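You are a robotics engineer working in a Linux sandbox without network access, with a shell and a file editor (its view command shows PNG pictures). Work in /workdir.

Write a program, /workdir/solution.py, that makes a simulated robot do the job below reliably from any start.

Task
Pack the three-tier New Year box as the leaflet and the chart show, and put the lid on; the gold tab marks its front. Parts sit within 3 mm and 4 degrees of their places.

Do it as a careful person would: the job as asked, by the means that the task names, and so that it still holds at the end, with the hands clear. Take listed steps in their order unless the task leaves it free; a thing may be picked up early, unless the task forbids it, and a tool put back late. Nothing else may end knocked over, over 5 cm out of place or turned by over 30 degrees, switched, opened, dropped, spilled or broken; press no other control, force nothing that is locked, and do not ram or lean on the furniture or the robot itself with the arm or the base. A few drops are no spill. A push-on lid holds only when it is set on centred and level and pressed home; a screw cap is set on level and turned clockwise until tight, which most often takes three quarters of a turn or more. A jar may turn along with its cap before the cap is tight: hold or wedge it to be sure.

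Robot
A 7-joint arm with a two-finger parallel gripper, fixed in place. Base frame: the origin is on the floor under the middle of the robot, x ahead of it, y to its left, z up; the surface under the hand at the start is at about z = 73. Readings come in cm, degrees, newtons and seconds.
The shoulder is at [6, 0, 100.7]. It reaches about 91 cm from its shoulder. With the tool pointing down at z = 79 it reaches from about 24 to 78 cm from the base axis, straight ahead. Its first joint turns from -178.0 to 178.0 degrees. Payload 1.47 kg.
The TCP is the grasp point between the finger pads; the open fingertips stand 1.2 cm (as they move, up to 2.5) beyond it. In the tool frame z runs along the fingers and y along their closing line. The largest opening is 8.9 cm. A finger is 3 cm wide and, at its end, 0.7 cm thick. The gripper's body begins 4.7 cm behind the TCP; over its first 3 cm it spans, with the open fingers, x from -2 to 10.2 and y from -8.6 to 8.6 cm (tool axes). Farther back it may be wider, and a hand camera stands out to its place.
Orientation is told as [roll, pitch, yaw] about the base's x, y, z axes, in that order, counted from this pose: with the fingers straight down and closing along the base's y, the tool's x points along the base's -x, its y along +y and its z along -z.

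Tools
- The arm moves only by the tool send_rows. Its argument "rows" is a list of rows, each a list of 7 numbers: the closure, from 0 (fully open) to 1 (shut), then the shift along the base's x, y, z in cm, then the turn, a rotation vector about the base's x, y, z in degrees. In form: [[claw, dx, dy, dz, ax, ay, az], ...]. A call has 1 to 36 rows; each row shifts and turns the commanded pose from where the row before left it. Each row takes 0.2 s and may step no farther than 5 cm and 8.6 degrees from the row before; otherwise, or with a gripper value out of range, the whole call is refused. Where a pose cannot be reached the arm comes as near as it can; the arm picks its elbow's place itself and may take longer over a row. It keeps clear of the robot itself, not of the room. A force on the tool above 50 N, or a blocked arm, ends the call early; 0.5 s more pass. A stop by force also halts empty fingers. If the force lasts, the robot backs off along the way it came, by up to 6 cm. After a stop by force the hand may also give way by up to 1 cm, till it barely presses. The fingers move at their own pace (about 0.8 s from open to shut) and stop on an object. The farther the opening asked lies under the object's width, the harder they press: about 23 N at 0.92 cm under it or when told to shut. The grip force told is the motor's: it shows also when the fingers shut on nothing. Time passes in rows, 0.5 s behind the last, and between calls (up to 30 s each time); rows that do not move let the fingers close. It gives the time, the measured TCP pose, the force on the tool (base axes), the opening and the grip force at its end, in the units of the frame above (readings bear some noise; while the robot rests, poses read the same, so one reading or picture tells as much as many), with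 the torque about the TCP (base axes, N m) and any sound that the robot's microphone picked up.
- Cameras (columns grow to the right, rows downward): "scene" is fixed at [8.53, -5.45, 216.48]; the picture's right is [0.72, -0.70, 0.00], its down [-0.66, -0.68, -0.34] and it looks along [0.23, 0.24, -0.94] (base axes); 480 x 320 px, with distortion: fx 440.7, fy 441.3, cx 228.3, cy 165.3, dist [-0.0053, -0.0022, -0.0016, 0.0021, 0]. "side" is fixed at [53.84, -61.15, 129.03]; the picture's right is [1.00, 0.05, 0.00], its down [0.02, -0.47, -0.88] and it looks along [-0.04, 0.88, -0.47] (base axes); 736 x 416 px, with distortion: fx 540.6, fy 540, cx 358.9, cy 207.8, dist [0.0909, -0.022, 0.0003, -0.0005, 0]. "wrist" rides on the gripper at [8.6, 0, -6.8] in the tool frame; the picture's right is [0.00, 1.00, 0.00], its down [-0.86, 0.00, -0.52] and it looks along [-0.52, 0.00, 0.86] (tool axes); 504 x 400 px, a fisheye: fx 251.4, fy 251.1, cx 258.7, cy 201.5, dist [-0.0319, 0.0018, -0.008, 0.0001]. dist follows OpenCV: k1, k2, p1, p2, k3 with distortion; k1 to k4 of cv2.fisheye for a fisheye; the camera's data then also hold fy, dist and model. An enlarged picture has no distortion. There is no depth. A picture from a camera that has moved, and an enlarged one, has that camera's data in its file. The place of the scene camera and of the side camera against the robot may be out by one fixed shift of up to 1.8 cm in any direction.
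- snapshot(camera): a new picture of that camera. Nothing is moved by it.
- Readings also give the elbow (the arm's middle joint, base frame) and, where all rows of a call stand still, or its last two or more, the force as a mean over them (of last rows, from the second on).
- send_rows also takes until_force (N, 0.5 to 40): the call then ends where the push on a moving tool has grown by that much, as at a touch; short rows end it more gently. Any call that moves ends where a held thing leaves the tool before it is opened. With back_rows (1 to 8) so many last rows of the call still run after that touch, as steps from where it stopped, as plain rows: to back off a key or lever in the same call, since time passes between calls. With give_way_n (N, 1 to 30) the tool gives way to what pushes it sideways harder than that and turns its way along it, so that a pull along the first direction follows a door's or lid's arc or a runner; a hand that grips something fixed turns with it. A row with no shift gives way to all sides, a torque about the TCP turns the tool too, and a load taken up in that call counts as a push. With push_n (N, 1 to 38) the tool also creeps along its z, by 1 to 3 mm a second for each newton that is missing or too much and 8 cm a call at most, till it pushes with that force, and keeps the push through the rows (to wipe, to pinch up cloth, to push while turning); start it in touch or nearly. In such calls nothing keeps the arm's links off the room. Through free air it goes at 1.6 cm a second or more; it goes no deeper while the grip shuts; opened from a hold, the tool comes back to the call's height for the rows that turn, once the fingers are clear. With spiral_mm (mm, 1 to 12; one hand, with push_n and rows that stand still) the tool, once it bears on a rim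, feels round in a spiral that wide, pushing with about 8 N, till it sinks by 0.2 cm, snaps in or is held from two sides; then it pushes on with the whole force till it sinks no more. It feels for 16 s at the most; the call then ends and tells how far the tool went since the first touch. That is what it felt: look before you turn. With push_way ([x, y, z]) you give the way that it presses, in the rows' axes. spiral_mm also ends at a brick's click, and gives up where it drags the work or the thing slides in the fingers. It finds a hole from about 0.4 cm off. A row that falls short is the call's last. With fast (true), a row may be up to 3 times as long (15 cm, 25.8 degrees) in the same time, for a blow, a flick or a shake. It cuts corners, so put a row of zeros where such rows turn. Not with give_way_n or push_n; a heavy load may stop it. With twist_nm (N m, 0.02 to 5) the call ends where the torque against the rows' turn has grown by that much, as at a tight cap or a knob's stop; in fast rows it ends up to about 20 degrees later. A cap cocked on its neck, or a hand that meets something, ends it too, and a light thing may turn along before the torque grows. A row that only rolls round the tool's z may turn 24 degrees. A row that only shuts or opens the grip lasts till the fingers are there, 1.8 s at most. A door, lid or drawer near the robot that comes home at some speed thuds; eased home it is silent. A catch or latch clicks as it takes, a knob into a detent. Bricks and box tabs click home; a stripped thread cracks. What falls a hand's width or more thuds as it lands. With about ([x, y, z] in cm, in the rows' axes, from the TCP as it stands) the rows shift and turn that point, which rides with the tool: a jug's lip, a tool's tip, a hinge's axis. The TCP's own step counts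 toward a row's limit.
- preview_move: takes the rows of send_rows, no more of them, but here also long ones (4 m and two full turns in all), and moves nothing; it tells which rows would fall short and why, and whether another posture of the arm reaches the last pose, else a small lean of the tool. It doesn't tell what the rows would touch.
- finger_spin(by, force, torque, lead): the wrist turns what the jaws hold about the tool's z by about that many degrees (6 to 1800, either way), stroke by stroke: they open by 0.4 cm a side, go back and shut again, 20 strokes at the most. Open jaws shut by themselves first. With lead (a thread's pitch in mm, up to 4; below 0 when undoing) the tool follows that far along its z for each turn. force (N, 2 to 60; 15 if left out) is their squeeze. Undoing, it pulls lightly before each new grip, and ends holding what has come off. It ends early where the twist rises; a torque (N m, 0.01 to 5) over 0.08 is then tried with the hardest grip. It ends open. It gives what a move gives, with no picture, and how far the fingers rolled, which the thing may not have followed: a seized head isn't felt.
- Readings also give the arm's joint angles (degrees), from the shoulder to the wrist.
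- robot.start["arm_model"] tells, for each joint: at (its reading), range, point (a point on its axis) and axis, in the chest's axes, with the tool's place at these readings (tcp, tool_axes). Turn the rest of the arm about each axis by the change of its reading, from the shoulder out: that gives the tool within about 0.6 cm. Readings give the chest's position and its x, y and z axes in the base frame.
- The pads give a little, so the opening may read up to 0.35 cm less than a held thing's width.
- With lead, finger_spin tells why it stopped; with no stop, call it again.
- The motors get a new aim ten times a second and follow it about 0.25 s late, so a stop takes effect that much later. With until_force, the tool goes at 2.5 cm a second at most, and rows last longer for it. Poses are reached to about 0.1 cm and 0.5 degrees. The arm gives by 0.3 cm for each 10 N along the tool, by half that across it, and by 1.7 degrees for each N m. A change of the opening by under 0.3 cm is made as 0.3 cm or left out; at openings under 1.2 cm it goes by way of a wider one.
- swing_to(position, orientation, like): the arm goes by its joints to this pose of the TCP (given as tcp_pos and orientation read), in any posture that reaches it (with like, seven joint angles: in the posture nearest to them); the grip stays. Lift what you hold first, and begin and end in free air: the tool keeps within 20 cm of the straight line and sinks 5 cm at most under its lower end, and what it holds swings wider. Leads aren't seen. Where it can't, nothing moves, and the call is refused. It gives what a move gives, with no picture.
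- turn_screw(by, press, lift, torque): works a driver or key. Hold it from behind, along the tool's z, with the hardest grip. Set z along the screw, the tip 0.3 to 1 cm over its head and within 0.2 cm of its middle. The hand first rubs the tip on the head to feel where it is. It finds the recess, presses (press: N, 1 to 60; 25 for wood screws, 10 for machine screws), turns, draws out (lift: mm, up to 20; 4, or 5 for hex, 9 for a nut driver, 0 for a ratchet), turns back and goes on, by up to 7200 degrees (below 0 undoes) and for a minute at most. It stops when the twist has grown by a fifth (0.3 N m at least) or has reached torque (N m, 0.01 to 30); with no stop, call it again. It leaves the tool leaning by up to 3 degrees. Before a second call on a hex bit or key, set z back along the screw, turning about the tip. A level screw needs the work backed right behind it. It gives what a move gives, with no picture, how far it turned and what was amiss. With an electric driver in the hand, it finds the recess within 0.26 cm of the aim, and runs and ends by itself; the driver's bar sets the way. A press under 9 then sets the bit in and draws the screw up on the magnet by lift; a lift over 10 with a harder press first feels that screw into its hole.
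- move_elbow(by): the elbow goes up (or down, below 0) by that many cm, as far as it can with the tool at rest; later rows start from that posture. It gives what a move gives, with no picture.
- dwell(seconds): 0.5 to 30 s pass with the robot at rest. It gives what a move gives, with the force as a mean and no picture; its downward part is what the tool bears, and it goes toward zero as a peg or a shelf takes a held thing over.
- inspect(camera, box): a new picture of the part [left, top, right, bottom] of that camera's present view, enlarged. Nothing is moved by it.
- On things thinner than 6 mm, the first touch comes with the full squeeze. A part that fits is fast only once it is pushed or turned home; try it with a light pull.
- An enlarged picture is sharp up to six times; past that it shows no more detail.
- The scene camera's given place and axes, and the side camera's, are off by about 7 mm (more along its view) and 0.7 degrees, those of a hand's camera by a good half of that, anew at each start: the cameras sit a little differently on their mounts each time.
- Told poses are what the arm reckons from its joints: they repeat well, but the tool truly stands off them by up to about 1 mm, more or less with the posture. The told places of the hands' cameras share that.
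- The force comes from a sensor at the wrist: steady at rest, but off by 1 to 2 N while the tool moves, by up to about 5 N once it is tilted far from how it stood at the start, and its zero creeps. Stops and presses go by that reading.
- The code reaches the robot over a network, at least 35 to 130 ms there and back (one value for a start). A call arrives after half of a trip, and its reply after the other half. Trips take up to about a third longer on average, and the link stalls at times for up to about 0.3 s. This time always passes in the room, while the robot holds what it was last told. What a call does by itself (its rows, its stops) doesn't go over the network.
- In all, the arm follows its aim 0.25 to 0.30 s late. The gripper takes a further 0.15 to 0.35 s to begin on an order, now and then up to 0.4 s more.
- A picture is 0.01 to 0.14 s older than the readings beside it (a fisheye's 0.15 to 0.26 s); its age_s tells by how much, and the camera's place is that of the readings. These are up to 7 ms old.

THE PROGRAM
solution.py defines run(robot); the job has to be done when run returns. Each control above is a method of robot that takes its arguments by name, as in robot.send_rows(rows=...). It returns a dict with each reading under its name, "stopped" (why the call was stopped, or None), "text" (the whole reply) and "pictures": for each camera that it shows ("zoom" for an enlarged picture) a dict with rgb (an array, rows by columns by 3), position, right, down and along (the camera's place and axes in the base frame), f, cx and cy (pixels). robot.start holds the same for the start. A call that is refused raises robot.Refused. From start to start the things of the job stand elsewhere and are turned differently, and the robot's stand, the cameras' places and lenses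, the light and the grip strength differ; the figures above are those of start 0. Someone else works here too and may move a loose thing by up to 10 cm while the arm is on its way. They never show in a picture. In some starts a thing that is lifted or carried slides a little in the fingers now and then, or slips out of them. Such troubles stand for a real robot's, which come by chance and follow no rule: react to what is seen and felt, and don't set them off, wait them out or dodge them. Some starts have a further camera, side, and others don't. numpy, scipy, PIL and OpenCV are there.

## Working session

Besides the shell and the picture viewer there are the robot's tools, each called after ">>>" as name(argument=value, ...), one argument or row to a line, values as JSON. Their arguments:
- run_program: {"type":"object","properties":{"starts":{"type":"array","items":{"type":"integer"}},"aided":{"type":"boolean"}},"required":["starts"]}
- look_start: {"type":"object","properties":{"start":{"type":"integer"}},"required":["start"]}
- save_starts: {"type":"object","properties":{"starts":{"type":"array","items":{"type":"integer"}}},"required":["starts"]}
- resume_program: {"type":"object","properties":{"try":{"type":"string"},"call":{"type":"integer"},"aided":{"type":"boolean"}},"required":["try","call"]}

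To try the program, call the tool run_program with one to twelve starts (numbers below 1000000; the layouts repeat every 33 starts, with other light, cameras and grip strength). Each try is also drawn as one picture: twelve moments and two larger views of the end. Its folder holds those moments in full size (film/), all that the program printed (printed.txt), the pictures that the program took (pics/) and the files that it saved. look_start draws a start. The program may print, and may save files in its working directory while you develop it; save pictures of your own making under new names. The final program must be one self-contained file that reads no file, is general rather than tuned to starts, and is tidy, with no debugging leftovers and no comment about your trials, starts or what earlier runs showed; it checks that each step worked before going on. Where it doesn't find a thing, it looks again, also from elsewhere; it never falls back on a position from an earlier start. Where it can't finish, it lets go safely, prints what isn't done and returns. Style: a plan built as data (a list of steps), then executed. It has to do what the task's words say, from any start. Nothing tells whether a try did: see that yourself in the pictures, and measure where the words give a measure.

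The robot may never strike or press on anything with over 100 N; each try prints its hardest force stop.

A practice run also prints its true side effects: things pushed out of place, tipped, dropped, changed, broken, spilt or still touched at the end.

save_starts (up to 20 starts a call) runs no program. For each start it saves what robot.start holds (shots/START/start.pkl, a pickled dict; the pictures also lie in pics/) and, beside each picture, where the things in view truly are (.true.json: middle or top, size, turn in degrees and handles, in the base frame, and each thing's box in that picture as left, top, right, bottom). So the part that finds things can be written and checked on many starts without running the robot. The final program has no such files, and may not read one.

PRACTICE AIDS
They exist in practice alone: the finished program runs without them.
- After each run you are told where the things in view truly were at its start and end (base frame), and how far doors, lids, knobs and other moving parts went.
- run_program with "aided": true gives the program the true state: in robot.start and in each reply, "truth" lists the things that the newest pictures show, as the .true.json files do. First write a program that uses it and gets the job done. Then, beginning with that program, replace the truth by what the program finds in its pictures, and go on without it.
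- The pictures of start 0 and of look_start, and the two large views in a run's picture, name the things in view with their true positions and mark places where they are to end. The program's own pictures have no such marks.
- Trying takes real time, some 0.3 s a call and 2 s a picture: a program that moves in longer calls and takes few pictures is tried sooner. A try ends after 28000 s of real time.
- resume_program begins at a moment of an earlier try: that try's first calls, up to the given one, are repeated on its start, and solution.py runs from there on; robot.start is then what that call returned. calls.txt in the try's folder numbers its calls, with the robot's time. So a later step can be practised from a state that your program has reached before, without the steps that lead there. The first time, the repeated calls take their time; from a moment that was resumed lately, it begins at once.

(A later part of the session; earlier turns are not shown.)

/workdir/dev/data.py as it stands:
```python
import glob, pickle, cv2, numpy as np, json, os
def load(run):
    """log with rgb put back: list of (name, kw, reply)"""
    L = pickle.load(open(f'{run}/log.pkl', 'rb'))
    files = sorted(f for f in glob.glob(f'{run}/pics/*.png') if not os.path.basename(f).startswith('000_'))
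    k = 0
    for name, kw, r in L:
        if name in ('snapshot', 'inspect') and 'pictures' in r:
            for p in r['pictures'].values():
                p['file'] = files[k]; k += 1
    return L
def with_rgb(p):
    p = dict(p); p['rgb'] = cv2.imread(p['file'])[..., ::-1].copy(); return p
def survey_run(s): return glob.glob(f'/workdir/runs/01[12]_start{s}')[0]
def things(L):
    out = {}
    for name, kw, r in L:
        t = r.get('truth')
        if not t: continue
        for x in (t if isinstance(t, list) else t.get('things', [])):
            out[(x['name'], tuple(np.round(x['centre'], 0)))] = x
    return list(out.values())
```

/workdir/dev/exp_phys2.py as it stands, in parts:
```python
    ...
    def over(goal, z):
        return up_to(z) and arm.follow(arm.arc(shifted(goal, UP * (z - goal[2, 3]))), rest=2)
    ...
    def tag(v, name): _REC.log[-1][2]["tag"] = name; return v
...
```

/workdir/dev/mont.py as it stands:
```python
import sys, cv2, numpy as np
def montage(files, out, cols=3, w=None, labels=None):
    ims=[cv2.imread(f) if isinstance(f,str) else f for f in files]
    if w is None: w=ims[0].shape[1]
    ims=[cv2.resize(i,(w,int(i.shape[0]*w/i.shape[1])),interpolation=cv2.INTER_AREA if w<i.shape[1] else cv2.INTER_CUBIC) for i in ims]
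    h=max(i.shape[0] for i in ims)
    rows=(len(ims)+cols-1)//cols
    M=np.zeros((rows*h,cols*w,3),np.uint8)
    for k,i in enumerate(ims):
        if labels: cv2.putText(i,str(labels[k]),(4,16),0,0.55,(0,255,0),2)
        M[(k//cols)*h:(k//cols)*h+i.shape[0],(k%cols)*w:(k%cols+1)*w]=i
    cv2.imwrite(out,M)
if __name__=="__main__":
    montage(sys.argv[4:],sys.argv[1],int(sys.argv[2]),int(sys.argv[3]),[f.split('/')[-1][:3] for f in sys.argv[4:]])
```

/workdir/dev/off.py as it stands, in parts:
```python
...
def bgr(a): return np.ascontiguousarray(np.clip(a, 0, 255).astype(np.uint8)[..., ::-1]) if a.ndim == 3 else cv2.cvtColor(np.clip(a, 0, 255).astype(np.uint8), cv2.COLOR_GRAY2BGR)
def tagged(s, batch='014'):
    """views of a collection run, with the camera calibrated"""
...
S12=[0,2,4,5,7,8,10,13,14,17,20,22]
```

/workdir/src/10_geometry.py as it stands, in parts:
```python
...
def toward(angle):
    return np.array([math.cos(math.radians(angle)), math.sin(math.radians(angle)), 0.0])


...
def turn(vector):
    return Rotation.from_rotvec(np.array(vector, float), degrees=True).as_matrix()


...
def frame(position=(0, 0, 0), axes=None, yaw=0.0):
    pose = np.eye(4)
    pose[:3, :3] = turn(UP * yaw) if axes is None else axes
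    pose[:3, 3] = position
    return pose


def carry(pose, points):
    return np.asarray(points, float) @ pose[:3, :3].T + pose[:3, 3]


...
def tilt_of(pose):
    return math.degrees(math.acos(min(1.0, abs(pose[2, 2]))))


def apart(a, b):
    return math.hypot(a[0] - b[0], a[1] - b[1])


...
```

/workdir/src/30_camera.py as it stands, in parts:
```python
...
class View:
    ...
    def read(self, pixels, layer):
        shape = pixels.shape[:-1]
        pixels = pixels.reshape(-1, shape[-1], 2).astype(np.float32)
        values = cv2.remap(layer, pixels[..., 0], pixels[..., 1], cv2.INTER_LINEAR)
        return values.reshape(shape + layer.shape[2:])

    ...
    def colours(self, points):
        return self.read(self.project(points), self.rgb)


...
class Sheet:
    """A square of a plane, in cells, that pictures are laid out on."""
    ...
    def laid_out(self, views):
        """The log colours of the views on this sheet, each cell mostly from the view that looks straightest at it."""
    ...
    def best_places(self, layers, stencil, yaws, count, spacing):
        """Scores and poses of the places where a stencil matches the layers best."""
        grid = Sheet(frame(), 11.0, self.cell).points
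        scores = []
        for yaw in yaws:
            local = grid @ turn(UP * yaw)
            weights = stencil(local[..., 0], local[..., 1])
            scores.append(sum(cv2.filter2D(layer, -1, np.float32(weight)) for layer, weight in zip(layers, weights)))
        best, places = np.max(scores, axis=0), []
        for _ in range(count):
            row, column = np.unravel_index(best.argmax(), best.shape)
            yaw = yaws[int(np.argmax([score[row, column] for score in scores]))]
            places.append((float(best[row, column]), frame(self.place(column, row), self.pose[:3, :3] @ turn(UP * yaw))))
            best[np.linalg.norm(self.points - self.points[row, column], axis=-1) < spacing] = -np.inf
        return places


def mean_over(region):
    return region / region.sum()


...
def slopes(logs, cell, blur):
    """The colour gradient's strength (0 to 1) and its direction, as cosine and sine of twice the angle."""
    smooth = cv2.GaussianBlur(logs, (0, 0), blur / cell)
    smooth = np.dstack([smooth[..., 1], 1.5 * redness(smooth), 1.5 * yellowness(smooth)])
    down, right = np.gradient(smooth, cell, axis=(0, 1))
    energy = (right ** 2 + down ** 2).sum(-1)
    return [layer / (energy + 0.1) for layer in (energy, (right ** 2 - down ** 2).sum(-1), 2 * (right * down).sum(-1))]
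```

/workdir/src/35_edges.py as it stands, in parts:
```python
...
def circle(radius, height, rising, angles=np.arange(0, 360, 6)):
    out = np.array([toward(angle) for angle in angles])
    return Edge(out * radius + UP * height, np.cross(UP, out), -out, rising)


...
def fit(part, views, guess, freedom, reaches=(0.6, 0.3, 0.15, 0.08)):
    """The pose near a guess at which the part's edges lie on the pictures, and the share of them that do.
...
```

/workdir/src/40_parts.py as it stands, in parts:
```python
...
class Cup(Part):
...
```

View /workdir/view/m.png

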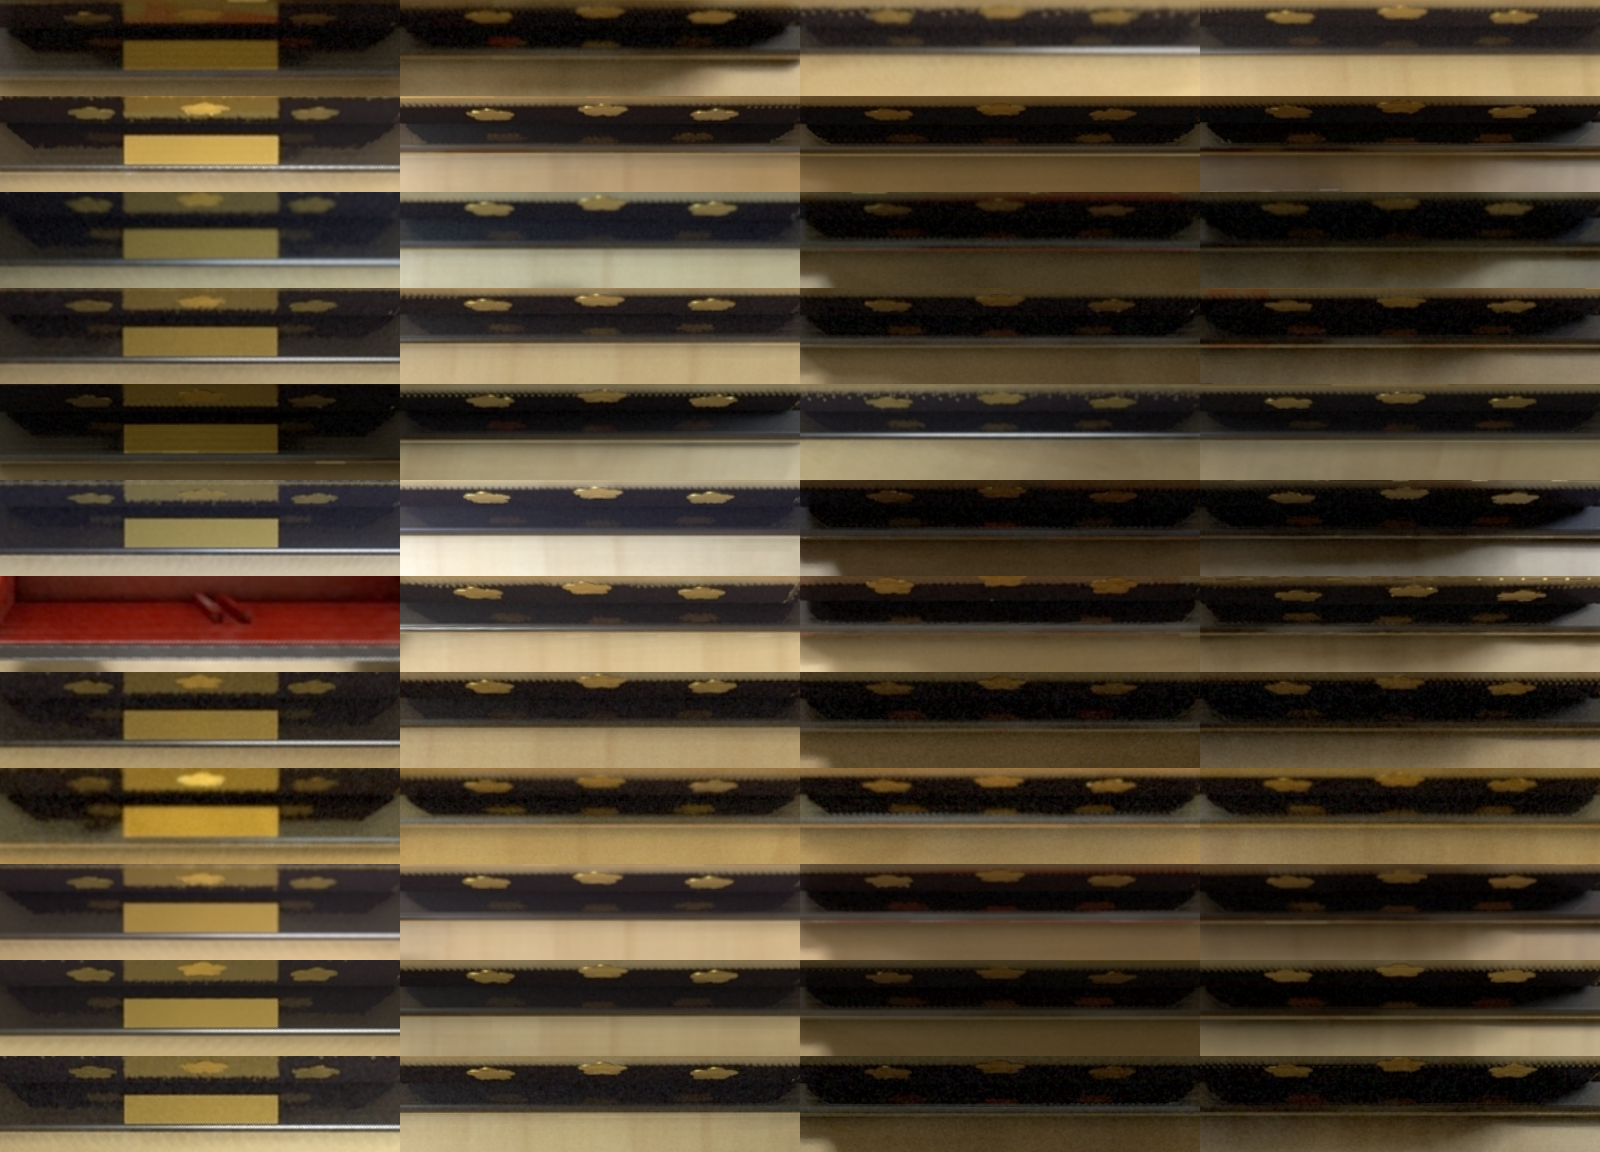

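```bash
cd /workdir/dev; cat > t7.py <<'EOF'
from off import *
ims=[]
for s in S12:
    V,L,bot=tagged(s); C=sorted([v for v in V if v.tag and v.tag[:2]==('over','cup')],key=lambda v:-v.tag[2])
    for v in C[:14]:
        sh=Sheet(v.tag[3],3.3,0.06); im=bgr(v.colours(sh.points)); cv2.putText(im,'%.2f'%v.tag[2],(0,10),0,0.4,(255,0,0),1); ims.append(im)
    ims+=[ims[0]*0]*(14-len(C))
montage(ims,'/workdir/view/m.png',14)
EOF
python3 t7.py
```

```text
(no output)
```

View /workdir/view/m.png

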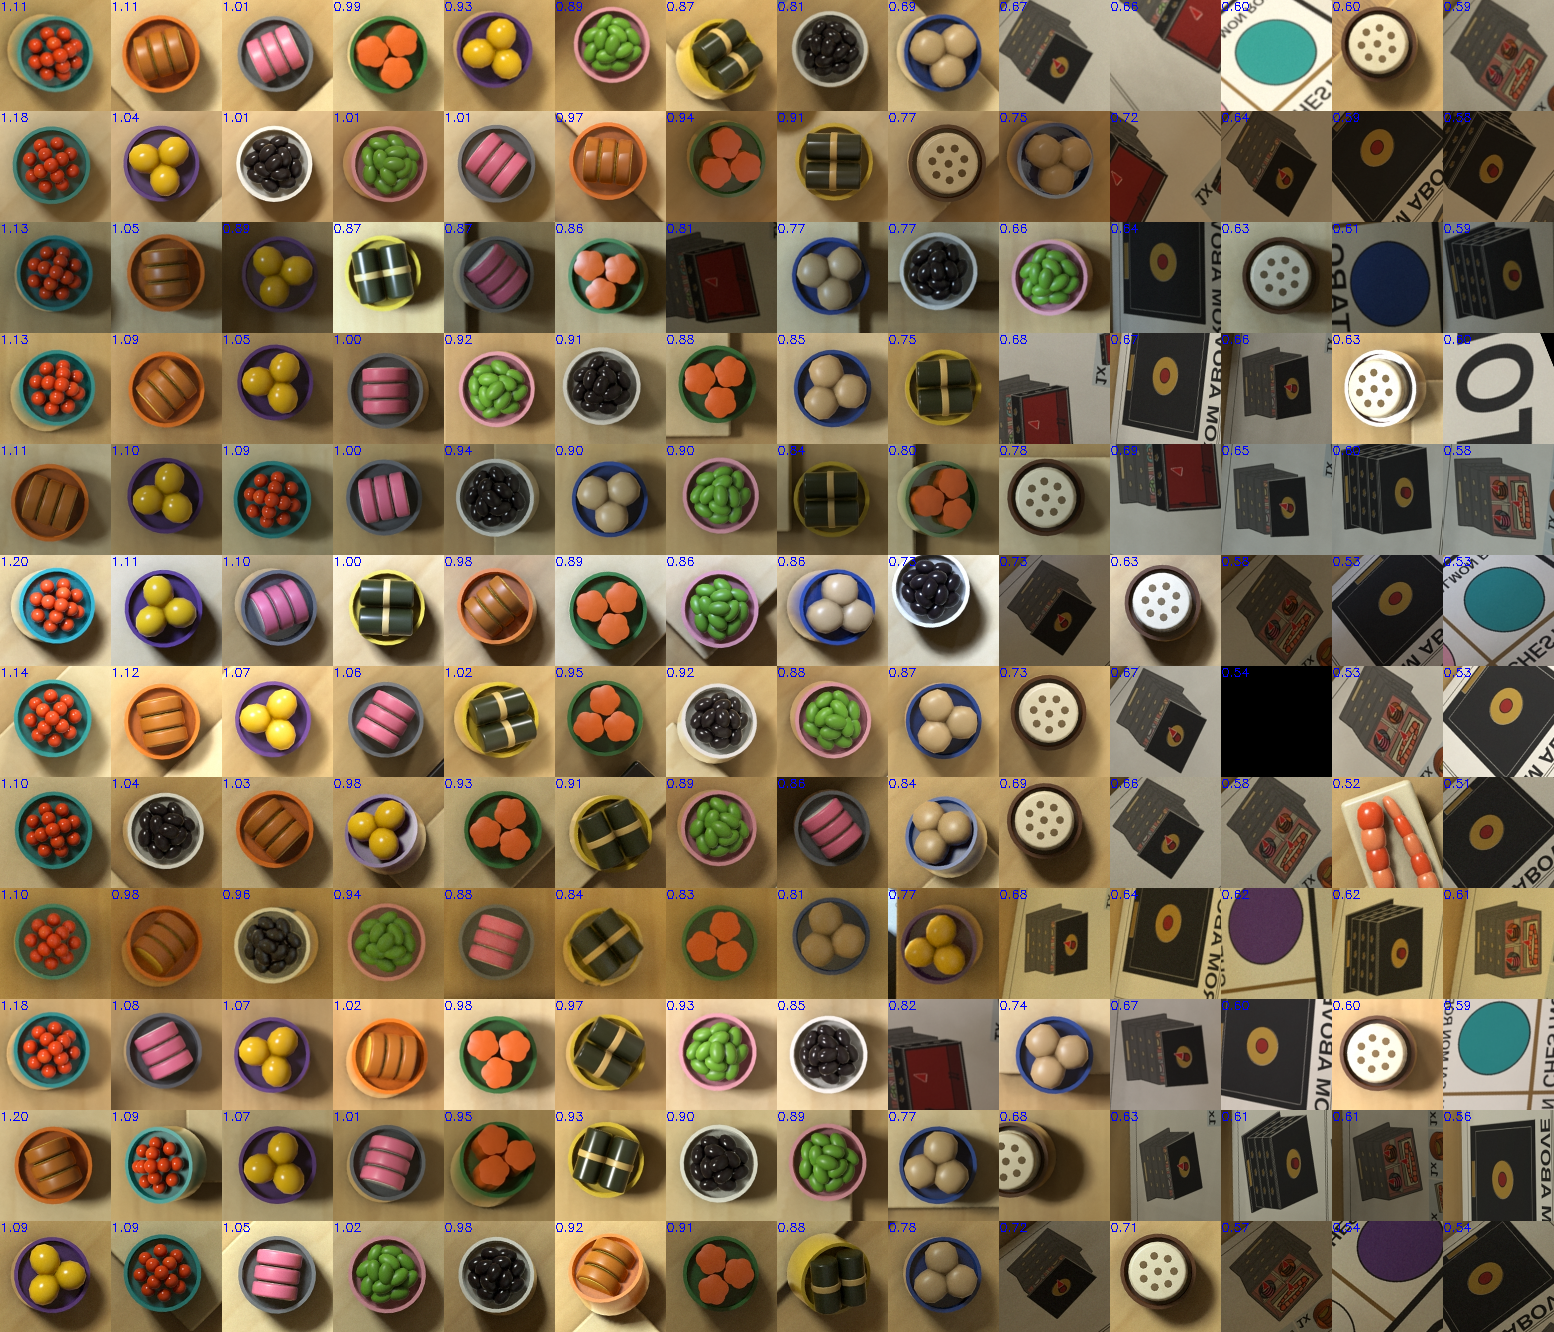

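```bash
cd /workdir; python3 - <<'EOF'
s=open('src/30_camera.py').read()
s=s.replace("grid = Sheet(frame(), 11.0, self.cell).points","grid = Sheet(frame(), min(11.0, self.half), self.cell).points")
s=s.replace("return [layer / (energy + 0.1) for layer in","return [layer / (energy + 0.004 / blur ** 2) for layer in")
open('src/30_camera.py','w').write(s)
EOF
cd dev; cat > t8.py <<'EOF'
from off import *
import time
def rim_stencil(x,y):
    radius, angle = np.hypot(x, y), 2 * np.arctan2(y, x)
    ring = mean_over(np.exp(-((radius - 2.3) / 0.06) ** 2) + 0.7 * np.exp(-((radius - 2.1) / 0.06) ** 2))
    return [ring * np.cos(angle), ring * np.sin(angle)]
Cup.edges=lambda self,eye:[circle(2.3,0,None),circle(2.1,0,None)]
ST=[(75.6,np.zeros(3)),(76.6,np.zeros(3))]+[(76.25,toward(a)*t) for t,n in ((14,8),(24,12)) for a in np.arange(n)*360/n]
def cupfit(views,p):
    trials=[]
    for z,lean in ST:
        sh=Sheet(frame((p[0],p[1],z),turn(lean)),4.2,0.06)
        layers=np.mean([slopes(sh.laid_out([v]),0.06,0.05)[1:] for v in views],0)
        trials+=sh.best_places(layers,rim_stencil,[0],1,1)
    sc,g=max(trials,key=lambda t:t[0])
    pose,sup=fit(Cup('c',g),views,g,(0.5,0.5,0.6,15,15,0),(0.09,0.07,0.05))
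    return pose,sup,sc,g,trials
if __name__=="__main__":
  R=[]
  for s in S12:
    V,L,bot=tagged(s); T=things(L[:30])
    for o in [v for v in V if v.tag and v.tag[:2]==('over','cup')]:
        near=[v for v in V if v.tag and v.tag[:2]==('near','cup') and v.tag[3] is o.tag[3] or v.tag and v.tag[:2]==('near','cup') and np.allclose(v.tag[3],o.tag[3])]
        t=[x for x in T if 'cup' in x['name'] and apart(x['centre'],o.tag[3][:3,3])<2.5]
        t0=time.time(); p1,s1,sc1,g1,_=cupfit([o],o.tag[3][:3,3])
        R.append((s,o.call,p1,s1,sc1,t[0]['name'] if t else ''))
        if near and t:
            p2,s2,sc2,g2,tr=cupfit(near,p1[:3,3]); c=carry(p2,(0,0,-0.75)); c1=carry(p1,(0,0,-0.75)); t=t[0]
            print(f"{s:2d} {t['name'][:6]:6s} tilt {t['tilt']:2.0f} | over d {np.round(c1-t['centre'],2)} tilt {tilt_of(p1):4.1f} sup {s1:.2f} sc {sc1:.2f} | near d {np.round(c-t['centre'],2)} z {p2[2,3]:.2f} tilt {tilt_of(p2):4.1f} sup {s2:.2f} sc {sc2:.2f} {time.time()-t0:.1f}s")
  pickle.dump(R,open('/workdir/view/over.pkl','wb'))
EOF
python3 t8.py
```

```text
 0 black  tilt  0 | over d [ 0.   -0.01 -0.02] tilt  1.8 sup 0.75 sc 0.83 | near d [-0.01 -0.03  0.16] z 75.71 tilt  1.6 sup 0.55 sc 0.76 0.7s
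 2 chestn tilt  0 | over d [-0.03 -0.14 -0.12] tilt  1.4 sup 1.00 sc 0.87 | near d [ 0.04 -0.08  0.17] z 75.72 tilt  1.5 sup 0.72 sc 0.76 0.8s
 2 kelp r tilt  0 | over d [ 0.13 -0.06 -0.14] tilt  3.2 sup 0.86 sc 0.79 | near d [-0.08  0.05  0.05] z 76.60 tilt  0.2 sup 0.61 sc 0.53 0.8s
 2 lotus  tilt  0 | over d [-0.1  -0.13 -0.26] tilt 13.1 sup 0.74 sc 0.78 | near d [ 0.15 -0.18  0.  ] z 76.55 tilt  1.1 sup 0.63 sc 0.64 0.7s
 2 black  tilt  0 | over d [-0.1   0.05  0.01] tilt  2.2 sup 0.76 sc 0.79 | near d [ 0.07 -0.06  0.18] z 75.73 tilt  1.4 sup 0.82 sc 0.73 0.7s
 4 kelp r tilt  0 | over d [-0.15 -0.08 -0.11] tilt  0.6 sup 0.67 sc 0.76 | near d [ 0.07 -0.14  0.79] z 76.32 tilt 11.6 sup 0.37 sc 0.52 0.8s
 4 taro c tilt  0 | over d [-0.22 -0.14 -0.01] tilt  3.3 sup 0.92 sc 0.87 | near d [-0.09 -0.28  0.21] z 76.76 tilt  0.4 sup 0.67 sc 0.58 0.8s
 4 black  tilt  0 | over d [-0.1  -0.17  0.01] tilt  1.9 sup 0.67 sc 0.79 | near d [-0.14 -0.04  0.12] z 76.67 tilt  0.1 sup 0.69 sc 0.65 0.7s
 4 carrot tilt  0 | over d [-0.3  -0.11 -0.16] tilt  1.2 sup 0.93 sc 0.85 | near d [-0.02 -0.22  0.1 ] z 75.65 tilt  0.8 sup 0.65 sc 0.62 0.8s
 4 chestn tilt  0 | over d [-0.08 -0.3  -0.04] tilt  0.9 sup 0.99 sc 0.86 | near d [ 0.08 -0.27  0.18] z 75.73 tilt  0.4 sup 0.65 sc 0.71 0.8s
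 5 taro c tilt  0 | over d [ 0.11  0.05 -0.25] tilt  0.4 sup 0.97 sc 0.89 | near d [ 0.04 -0.02  0.13] z 76.68 tilt  3.3 sup 0.57 sc 0.74 0.8s
 5 black  tilt  0 | over d [-0.23 -0.1  -0.08] tilt  2.5 sup 0.77 sc 0.75 | near d [0.07 0.01 0.16] z 76.71 tilt  2.2 sup 0.73 sc 0.64 0.7s
 5 kelp r tilt  0 | over d [ 0.12 -0.03 -0.05] tilt  3.5 sup 0.74 sc 0.76 | near d [ 0.09 -0.08  0.12] z 75.67 tilt  2.5 sup 0.60 sc 0.62 0.7s
 5 carrot tilt  0 | over d [-0.03  0.03 -0.13] tilt  1.4 sup 0.97 sc 0.87 | near d [0.04 0.03 0.16] z 76.71 tilt  2.0 sup 0.65 sc 0.70 0.7s
 5 chestn tilt  0 | over d [ 0.04 -0.07 -0.13] tilt  1.7 sup 0.97 sc 0.90 | near d [ 0.09 -0.04  0.13] z 75.68 tilt  1.9 sup 0.71 sc 0.85 0.7s
 7 taro c tilt  0 | over d [ 0.05 -0.01 -0.06] tilt  1.7 sup 0.98 sc 0.91 | near d [ 0.05 -0.01  0.15] z 75.70 tilt  1.1 sup 0.68 sc 0.76 0.7s
 7 lotus  tilt  0 | over d [-0.17  0.12 -0.2 ] tilt  6.6 sup 0.97 sc 0.83 | near d [ 0.05 -0.08  0.13] z 76.68 tilt  1.2 sup 0.61 sc 0.71 0.8s
 7 black  tilt  0 | over d [-0.42  0.2  -0.05] tilt 26.5 sup 0.95 sc 0.81 | near d [0.07 0.02 0.17] z 76.72 tilt  1.3 sup 0.75 sc 0.72 0.7s
 7 carrot tilt 20 | over d [ 0.48  0.   -0.17] tilt 15.6 sup 0.93 sc 0.77 | near d [ 0.08 -0.05  0.11] z 76.21 tilt 22.0 sup 0.66 sc 0.77 0.7s
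 7 kelp r tilt  0 | over d [ 0.    0.06 -0.04] tilt  5.9 sup 0.75 sc 0.77 | near d [0.02 0.09 0.16] z 75.71 tilt  1.8 sup 0.56 sc 0.58 0.7s
 7 chestn tilt  0 | over d [ 0.02  0.01 -0.13] tilt  1.7 sup 0.95 sc 0.90 | near d [0.09 0.02 0.13] z 75.68 tilt  1.8 sup 0.68 sc 0.82 0.8s
 8 kelp r tilt  0 | over d [-0.1   0.01 -0.18] tilt  1.8 sup 0.84 sc 0.81 | near d [-0.04  0.01  0.13] z 75.68 tilt  1.4 sup 0.68 sc 0.64 0.8s
 8 chestn tilt  0 | over d [-0.06  0.02 -0.13] tilt  2.4 sup 0.88 sc 0.89 | near d [-0.04  0.05  0.16] z 76.71 tilt  1.9 sup 0.67 sc 0.81 0.7s
 8 carrot tilt  0 | over d [ 0.11  0.03 -0.14] tilt 11.2 sup 0.89 sc 0.87 | near d [-0.   -0.01  0.11] z 76.66 tilt  1.9 sup 0.65 sc 0.73 0.8s
10 black  tilt 17 | over d [ 0.19 -0.21 -0.09] tilt 16.4 sup 0.88 sc 0.72 | near d [-0.    0.06  0.14] z 76.13 tilt 23.7 sup 0.55 sc 0.67 0.8s
10 chestn tilt  0 | over d [-0.17 -0.04 -0.11] tilt  1.8 sup 0.88 sc 0.88 | near d [-0.02 -0.03  0.16] z 75.71 tilt  1.8 sup 0.70 sc 0.81 0.8s
10 carrot tilt  0 | over d [-0.16 -0.05 -0.23] tilt  3.0 sup 0.97 sc 0.87 | near d [-0.    0.    0.18] z 75.73 tilt  1.5 sup 0.71 sc 0.75 0.8s
13 taro c tilt 25 | over d [-0.05  0.03 -0.27] tilt 24.6 sup 0.96 sc 0.73 | near d [-0.19 -0.01  0.05] z 76.23 tilt 25.1 sup 0.41 sc 0.54 0.7s
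13 carrot tilt  0 | over d [ 0.23  0.05 -0.16] tilt  8.5 sup 0.95 sc 0.85 | near d [-0.05 -0.06  0.09] z 76.64 tilt  1.8 sup 0.66 sc 0.73 0.7s
13 chestn tilt 21 | over d [-0.25 -0.04 -0.31] tilt 21.5 sup 0.94 sc 0.77 | near d [-0.08  0.14  0.21] z 76.30 tilt 24.4 sup 0.46 sc 0.59 0.8s
14 chestn tilt  0 | over d [-0.24  0.33 -0.21] tilt  0.2 sup 0.99 sc 0.86 | near d [-0.    0.    0.17] z 75.72 tilt  1.7 sup 0.78 sc 0.75 0.8s
14 taro c tilt  0 | over d [ 0.07 -0.37 -0.07] tilt  6.5 sup 0.98 sc 0.84 | near d [ 0.02 -0.02  0.14] z 76.69 tilt  1.6 sup 0.74 sc 0.70 0.8s
14 carrot tilt  0 | over d [ 0.    0.02 -0.11] tilt  2.7 sup 0.97 sc 0.79 | near d [0.06 0.03 0.15] z 75.70 tilt  1.8 sup 0.80 sc 0.67 0.8s
14 black  tilt  0 | over d [-0.08  0.   -0.  ] tilt  0.7 sup 0.95 sc 0.81 | near d [ 0.06 -0.04  0.13] z 75.68 tilt  1.1 sup 0.73 sc 0.79 0.7s
17 carrot tilt  0 | over d [-0.13 -0.03 -0.26] tilt  0.4 sup 0.92 sc 0.88 | near d [-0.05 -0.04  0.2 ] z 76.75 tilt  2.5 sup 0.65 sc 0.71 0.7s
17 black  tilt  0 | over d [-0.09 -0.   -0.09] tilt  2.3 sup 0.68 sc 0.76 | near d [-0.08 -0.14 -0.02] z 76.53 tilt  0.2 sup 0.72 sc 0.65 0.8s
17 chestn tilt  0 | over d [-0.2  -0.04 -0.22] tilt  1.2 sup 0.97 sc 0.90 | near d [ 0.03 -0.04  0.19] z 75.74 tilt  2.7 sup 0.61 sc 0.82 0.7s
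20 kelp r tilt  0 | over d [-0.07 -0.11  0.09] tilt  9.6 sup 0.72 sc 0.77 | near d [-0.04  0.08  0.01] z 75.56 tilt  0.2 sup 0.55 sc 0.53 0.7s
20 black  tilt  0 | over d [-0.06 -0.1   0.02] tilt  2.9 sup 0.82 sc 0.78 | near d [-0.11 -0.04  0.13] z 76.68 tilt  2.1 sup 0.75 sc 0.68 0.7s
20 chestn tilt  0 | over d [-0.07 -0.05 -0.01] tilt  2.7 sup 0.91 sc 0.89 | near d [-0.1  -0.06  0.18] z 76.73 tilt  1.9 sup 0.66 sc 0.81 0.8s
20 taro c tilt  0 | over d [-0.22  0.08 -0.13] tilt  7.3 sup 0.98 sc 0.88 | near d [-0.07 -0.04  0.22] z 76.77 tilt  1.7 sup 0.63 sc 0.65 0.8s
22 carrot tilt  0 | over d [ 0.04  0.09 -0.05] tilt  4.0 sup 0.98 sc 0.83 | near d [0.07 0.03 0.17] z 75.72 tilt  1.9 sup 0.72 sc 0.66 0.8s
22 black  tilt  0 | over d [ 0.06 -0.05 -0.16] tilt  0.9 sup 0.95 sc 0.83 | near d [ 0.08 -0.03  0.18] z 75.73 tilt  1.8 sup 0.71 sc 0.77 0.7s
```

```bash
cd /workdir && ls -la . src dev && cat src/00_head.py src/10_geometry.py src/20_arm.py
```

```text
.:
total 76
drwxr-xr-x 10 agent agent  4096 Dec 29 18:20 .
drwxr-xr-x 22 root  root   4096 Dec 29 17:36 ..
drwxr-xr-x  2 agent agent  4096 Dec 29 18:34 __pycache__
drwxr-xr-x  2 agent agent  4096 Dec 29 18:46 dev
drwxr-xr-x  2 agent agent  4096 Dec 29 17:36 pics
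drwxr-xr-x 47 agent agent  4096 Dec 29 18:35 runs
drwxr-xr-x 25 agent agent  4096 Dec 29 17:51 shots
-rw-r--r--  1 agent agent 35002 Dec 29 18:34 solution.py
drwxr-xr-x  2 agent agent  4096 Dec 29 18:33 src
drwxr-xr-x  3 agent agent  4096 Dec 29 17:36 start0
drwxr-xr-x  2 agent agent  4096 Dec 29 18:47 view

dev:
total 124
drwxr-xr-x  2 agent agent 4096 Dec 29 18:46 .
drwxr-xr-x 10 agent agent 4096 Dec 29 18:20 ..
-rwxr-xr-x  1 agent agent  208 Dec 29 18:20 build.sh
-rw-r--r--  1 agent agent  925 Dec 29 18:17 data.py
-rw-r--r--  1 agent agent 5927 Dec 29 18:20 exp_phys.py
-rw-r--r--  1 agent agent 8561 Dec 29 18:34 exp_phys2.py
-rw-r--r--  1 agent agent  627 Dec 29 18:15 exp_survey.py
-rw-r--r--  1 agent agent 1481 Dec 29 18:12 harness.py
-rw-r--r--  1 agent agent 3290 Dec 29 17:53 lib0.py
-rw-r--r--  1 agent agent 2733 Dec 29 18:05 meas.py
-rw-r--r--  1 agent agent 1510 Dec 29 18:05 meas2.py
-rw-r--r--  1 agent agent 1828 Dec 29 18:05 meas3.py
-rw-r--r--  1 agent agent  428 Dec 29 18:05 meas4.py
-rw-r--r--  1 agent agent  928 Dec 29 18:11 meas5.py
-rw-r--r--  1 agent agent  776 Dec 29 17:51 mont.py
-rw-r--r--  1 agent agent 1800 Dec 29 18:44 off.py
-rw-r--r--  1 agent agent  459 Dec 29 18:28 show.py
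-rw-r--r--  1 agent agent 1047 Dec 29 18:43 slips.py
-rw-r--r--  1 agent agent  662 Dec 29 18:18 t1.py
-rw-r--r--  1 agent agent 1156 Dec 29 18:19 t2.py
-rw-r--r--  1 agent agent 1183 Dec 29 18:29 t3.py
-rw-r--r--  1 agent agent 2561 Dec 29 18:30 t4.py
-rw-r--r--  1 agent agent  721 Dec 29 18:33 t5.py
-rw-r--r--  1 agent agent  444 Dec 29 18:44 t6.py
-rw-r--r--  1 agent agent  380 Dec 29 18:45 t7.py
-rw-r--r--  1 agent agent 1872 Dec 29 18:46 t8.py
-rw-r--r--  1 agent agent  557 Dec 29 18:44 trace.py
-rw-r--r--  1 agent agent  330 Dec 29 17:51 truth.py

src:
total 44
drwxr-xr-x  2 agent agent 4096 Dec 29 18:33 .
drwxr-xr-x 10 agent agent 4096 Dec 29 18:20 ..
-rw-r--r--  1 agent agent  442 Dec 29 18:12 00_head.py
-rw-r--r--  1 agent agent 1870 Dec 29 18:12 10_geometry.py
-rw-r--r--  1 agent agent 3089 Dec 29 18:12 20_arm.py
-rw-r--r--  1 agent agent 7867 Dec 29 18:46 30_camera.py
-rw-r--r--  1 agent agent 5801 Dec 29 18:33 35_edges.py
-rw-r--r--  1 agent agent 3503 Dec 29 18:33 40_parts.py
-rw-r--r--  1 agent agent 2402 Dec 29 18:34 50_room.py
"""Packs the three-tier New Year box. Lengths are in cm, angles in degrees, forces in N."""
import itertools
import math
from dataclasses import dataclass, field

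import cv2
import numpy as np
from scipy import ndimage
from scipy.optimize import least_squares, linear_sum_assignment
from scipy.spatial.transform import Rotation

TABLE = 73.0
SHOULDER = np.array([6.0, 0.0, 100.7])


class Trouble(Exception):
    """A step did not work."""


# ---------------------------------------------------------------- geometry

UP = np.array([0.0, 0.0, 1.0])
FINGERS_DOWN = np.diag([1.0, -1.0, -1.0])


def wrap(angle, period=360.0):
    return (angle + period / 2) % period - period / 2


def toward(angle):
    return np.array([math.cos(math.radians(angle)), math.sin(math.radians(angle)), 0.0])


def bearing(vector):
    return math.degrees(math.atan2(vector[1], vector[0]))


def turn(vector):
    return Rotation.from_rotvec(np.array(vector, float), degrees=True).as_matrix()


def turn_of(matrix):
    return Rotation.from_matrix(matrix).as_rotvec(degrees=True)


def frame(position=(0, 0, 0), axes=None, yaw=0.0):
    pose = np.eye(4)
    pose[:3, :3] = turn(UP * yaw) if axes is None else axes
    pose[:3, 3] = position
    return pose


def carry(pose, points):
    return np.asarray(points, float) @ pose[:3, :3].T + pose[:3, 3]


def shifted(pose, shift):
    return frame(pose[:3, 3] + shift, pose[:3, :3])


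def nudged(pose, step):
    """The pose moved by a shift and a turn, both in its own axes."""
    return pose @ frame(step[:3], turn(step[3:]))


def yaw_of(pose):
    return bearing(pose[:3, 0])


def tilt_of(pose):
    return math.degrees(math.acos(min(1.0, abs(pose[2, 2]))))


def apart(a, b):
    return math.hypot(a[0] - b[0], a[1] - b[1])


def hand_at(position, heading, lean=(0, 0, 0)):
    """A hand pose: its camera stands toward heading, and lean turns it from the vertical."""
    return frame(position, turn(lean) @ turn(UP * heading) @ FINGERS_DOWN)


def lean_toward(direction, angle):
    """The lean that swings the fingertips toward a direction."""
    return toward(direction - 90) * angle


def heading_and_lean(hand):
    axis = np.cross(-UP, hand[:3, 2])
    lean = axis / max(np.linalg.norm(axis), 1e-9) * tilt_of(hand)
    return bearing(turn(-lean) @ hand[:3, 0]), lean


# ---------------------------------------------------------------- arm

WIDEST = 8.88


def azimuth(position):
    return bearing(np.asarray(position) - SHOULDER)


def polar(hand):
    """Azimuth, radius, height, wrist roll and lean of a hand pose, as seen from the shoulder."""
    heading, lean = heading_and_lean(hand)
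    angle = azimuth(hand[:3, 3])
    return np.r_[angle, apart(hand[:3, 3], SHOULDER), hand[2, 3], wrap(angle - heading), turn(-UP * angle) @ lean]


def from_polar(state):
    angle, radius, height, roll = state[:4]
    position = SHOULDER * [1, 1, 0] + toward(angle) * radius + UP * height
    return hand_at(position, angle - roll, turn(UP * angle) @ state[4:])


class Arm:
    """Moves the hand and keeps its latest readings."""

    def __init__(self, robot):
        self.robot = robot
        self.claw = 0.0
        self.read(robot.start)

    def read(self, reply):
        axes = Rotation.from_euler("xyz", reply["orientation"], degrees=True).as_matrix()
        self.pose = frame(reply["tcp_pos"], axes @ np.diag([-1.0, 1.0, -1.0]))
        self.gap = reply["finger_gap"]
        self.force = np.array(reply["contact_force"], float)
        self.moment = np.array(reply["moment"], float)
        self.joints = reply["joint angles"]
        self.stopped = reply["stopped"]

    def follow(self, poses, rest=1, **options):
        """Goes through the poses, a row for each. Tells whether it got through unstopped."""
        rows, last = [], self.pose
        for pose in list(poses) + [poses[-1]] * rest:
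            step = np.r_[pose[:3, 3] - last[:3, 3], turn_of(pose[:3, :3] @ last[:3, :3].T)]
            pieces = max(1, math.ceil(np.linalg.norm(step[:3]) / 4.9), math.ceil(np.linalg.norm(step[3:]) / 8.5))
            rows += [[self.claw] + [float(v) for v in step / pieces]] * pieces
            last = pose
        for first in range(0, len(rows), 36):
            self.read(self.robot.send_rows(rows=rows[first:first + 36], **options))
            if self.stopped:
                return False
        return True

    def line(self, goal, pace=3.0, start=None):
        """Poses on the straight way to the goal, pace apart."""
        start = self.pose if start is None else start
        shift, spin = goal[:3, 3] - start[:3, 3], turn_of(goal[:3, :3] @ start[:3, :3].T)
        count = max(1, math.ceil(np.linalg.norm(shift) / pace), math.ceil(np.linalg.norm(spin) / min(8.0, 5 * pace)))
        return [frame(start[:3, 3] + shift * k / count, turn(spin * k / count) @ start[:3, :3]) for k in range(1, count + 1)]

    def arc(self, goal, pace=4.0, start=None):
        """Poses on a way round the shoulder that keeps the wrist off its stop."""
        a, b = polar(self.pose if start is None else start), polar(goal)
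        length = math.hypot(math.radians(b[0] - a[0]) * max(a[1], b[1]), *(b[1:3] - a[1:3]))
        spin = abs(b[0] - b[3] - a[0] + a[3]) + np.linalg.norm(b[4:] - a[4:])
        count = max(1, math.ceil(length / pace), math.ceil(spin / 8.0))
        return [from_polar(a + (b - a) * k / count) for k in range(1, count + 1)]
```

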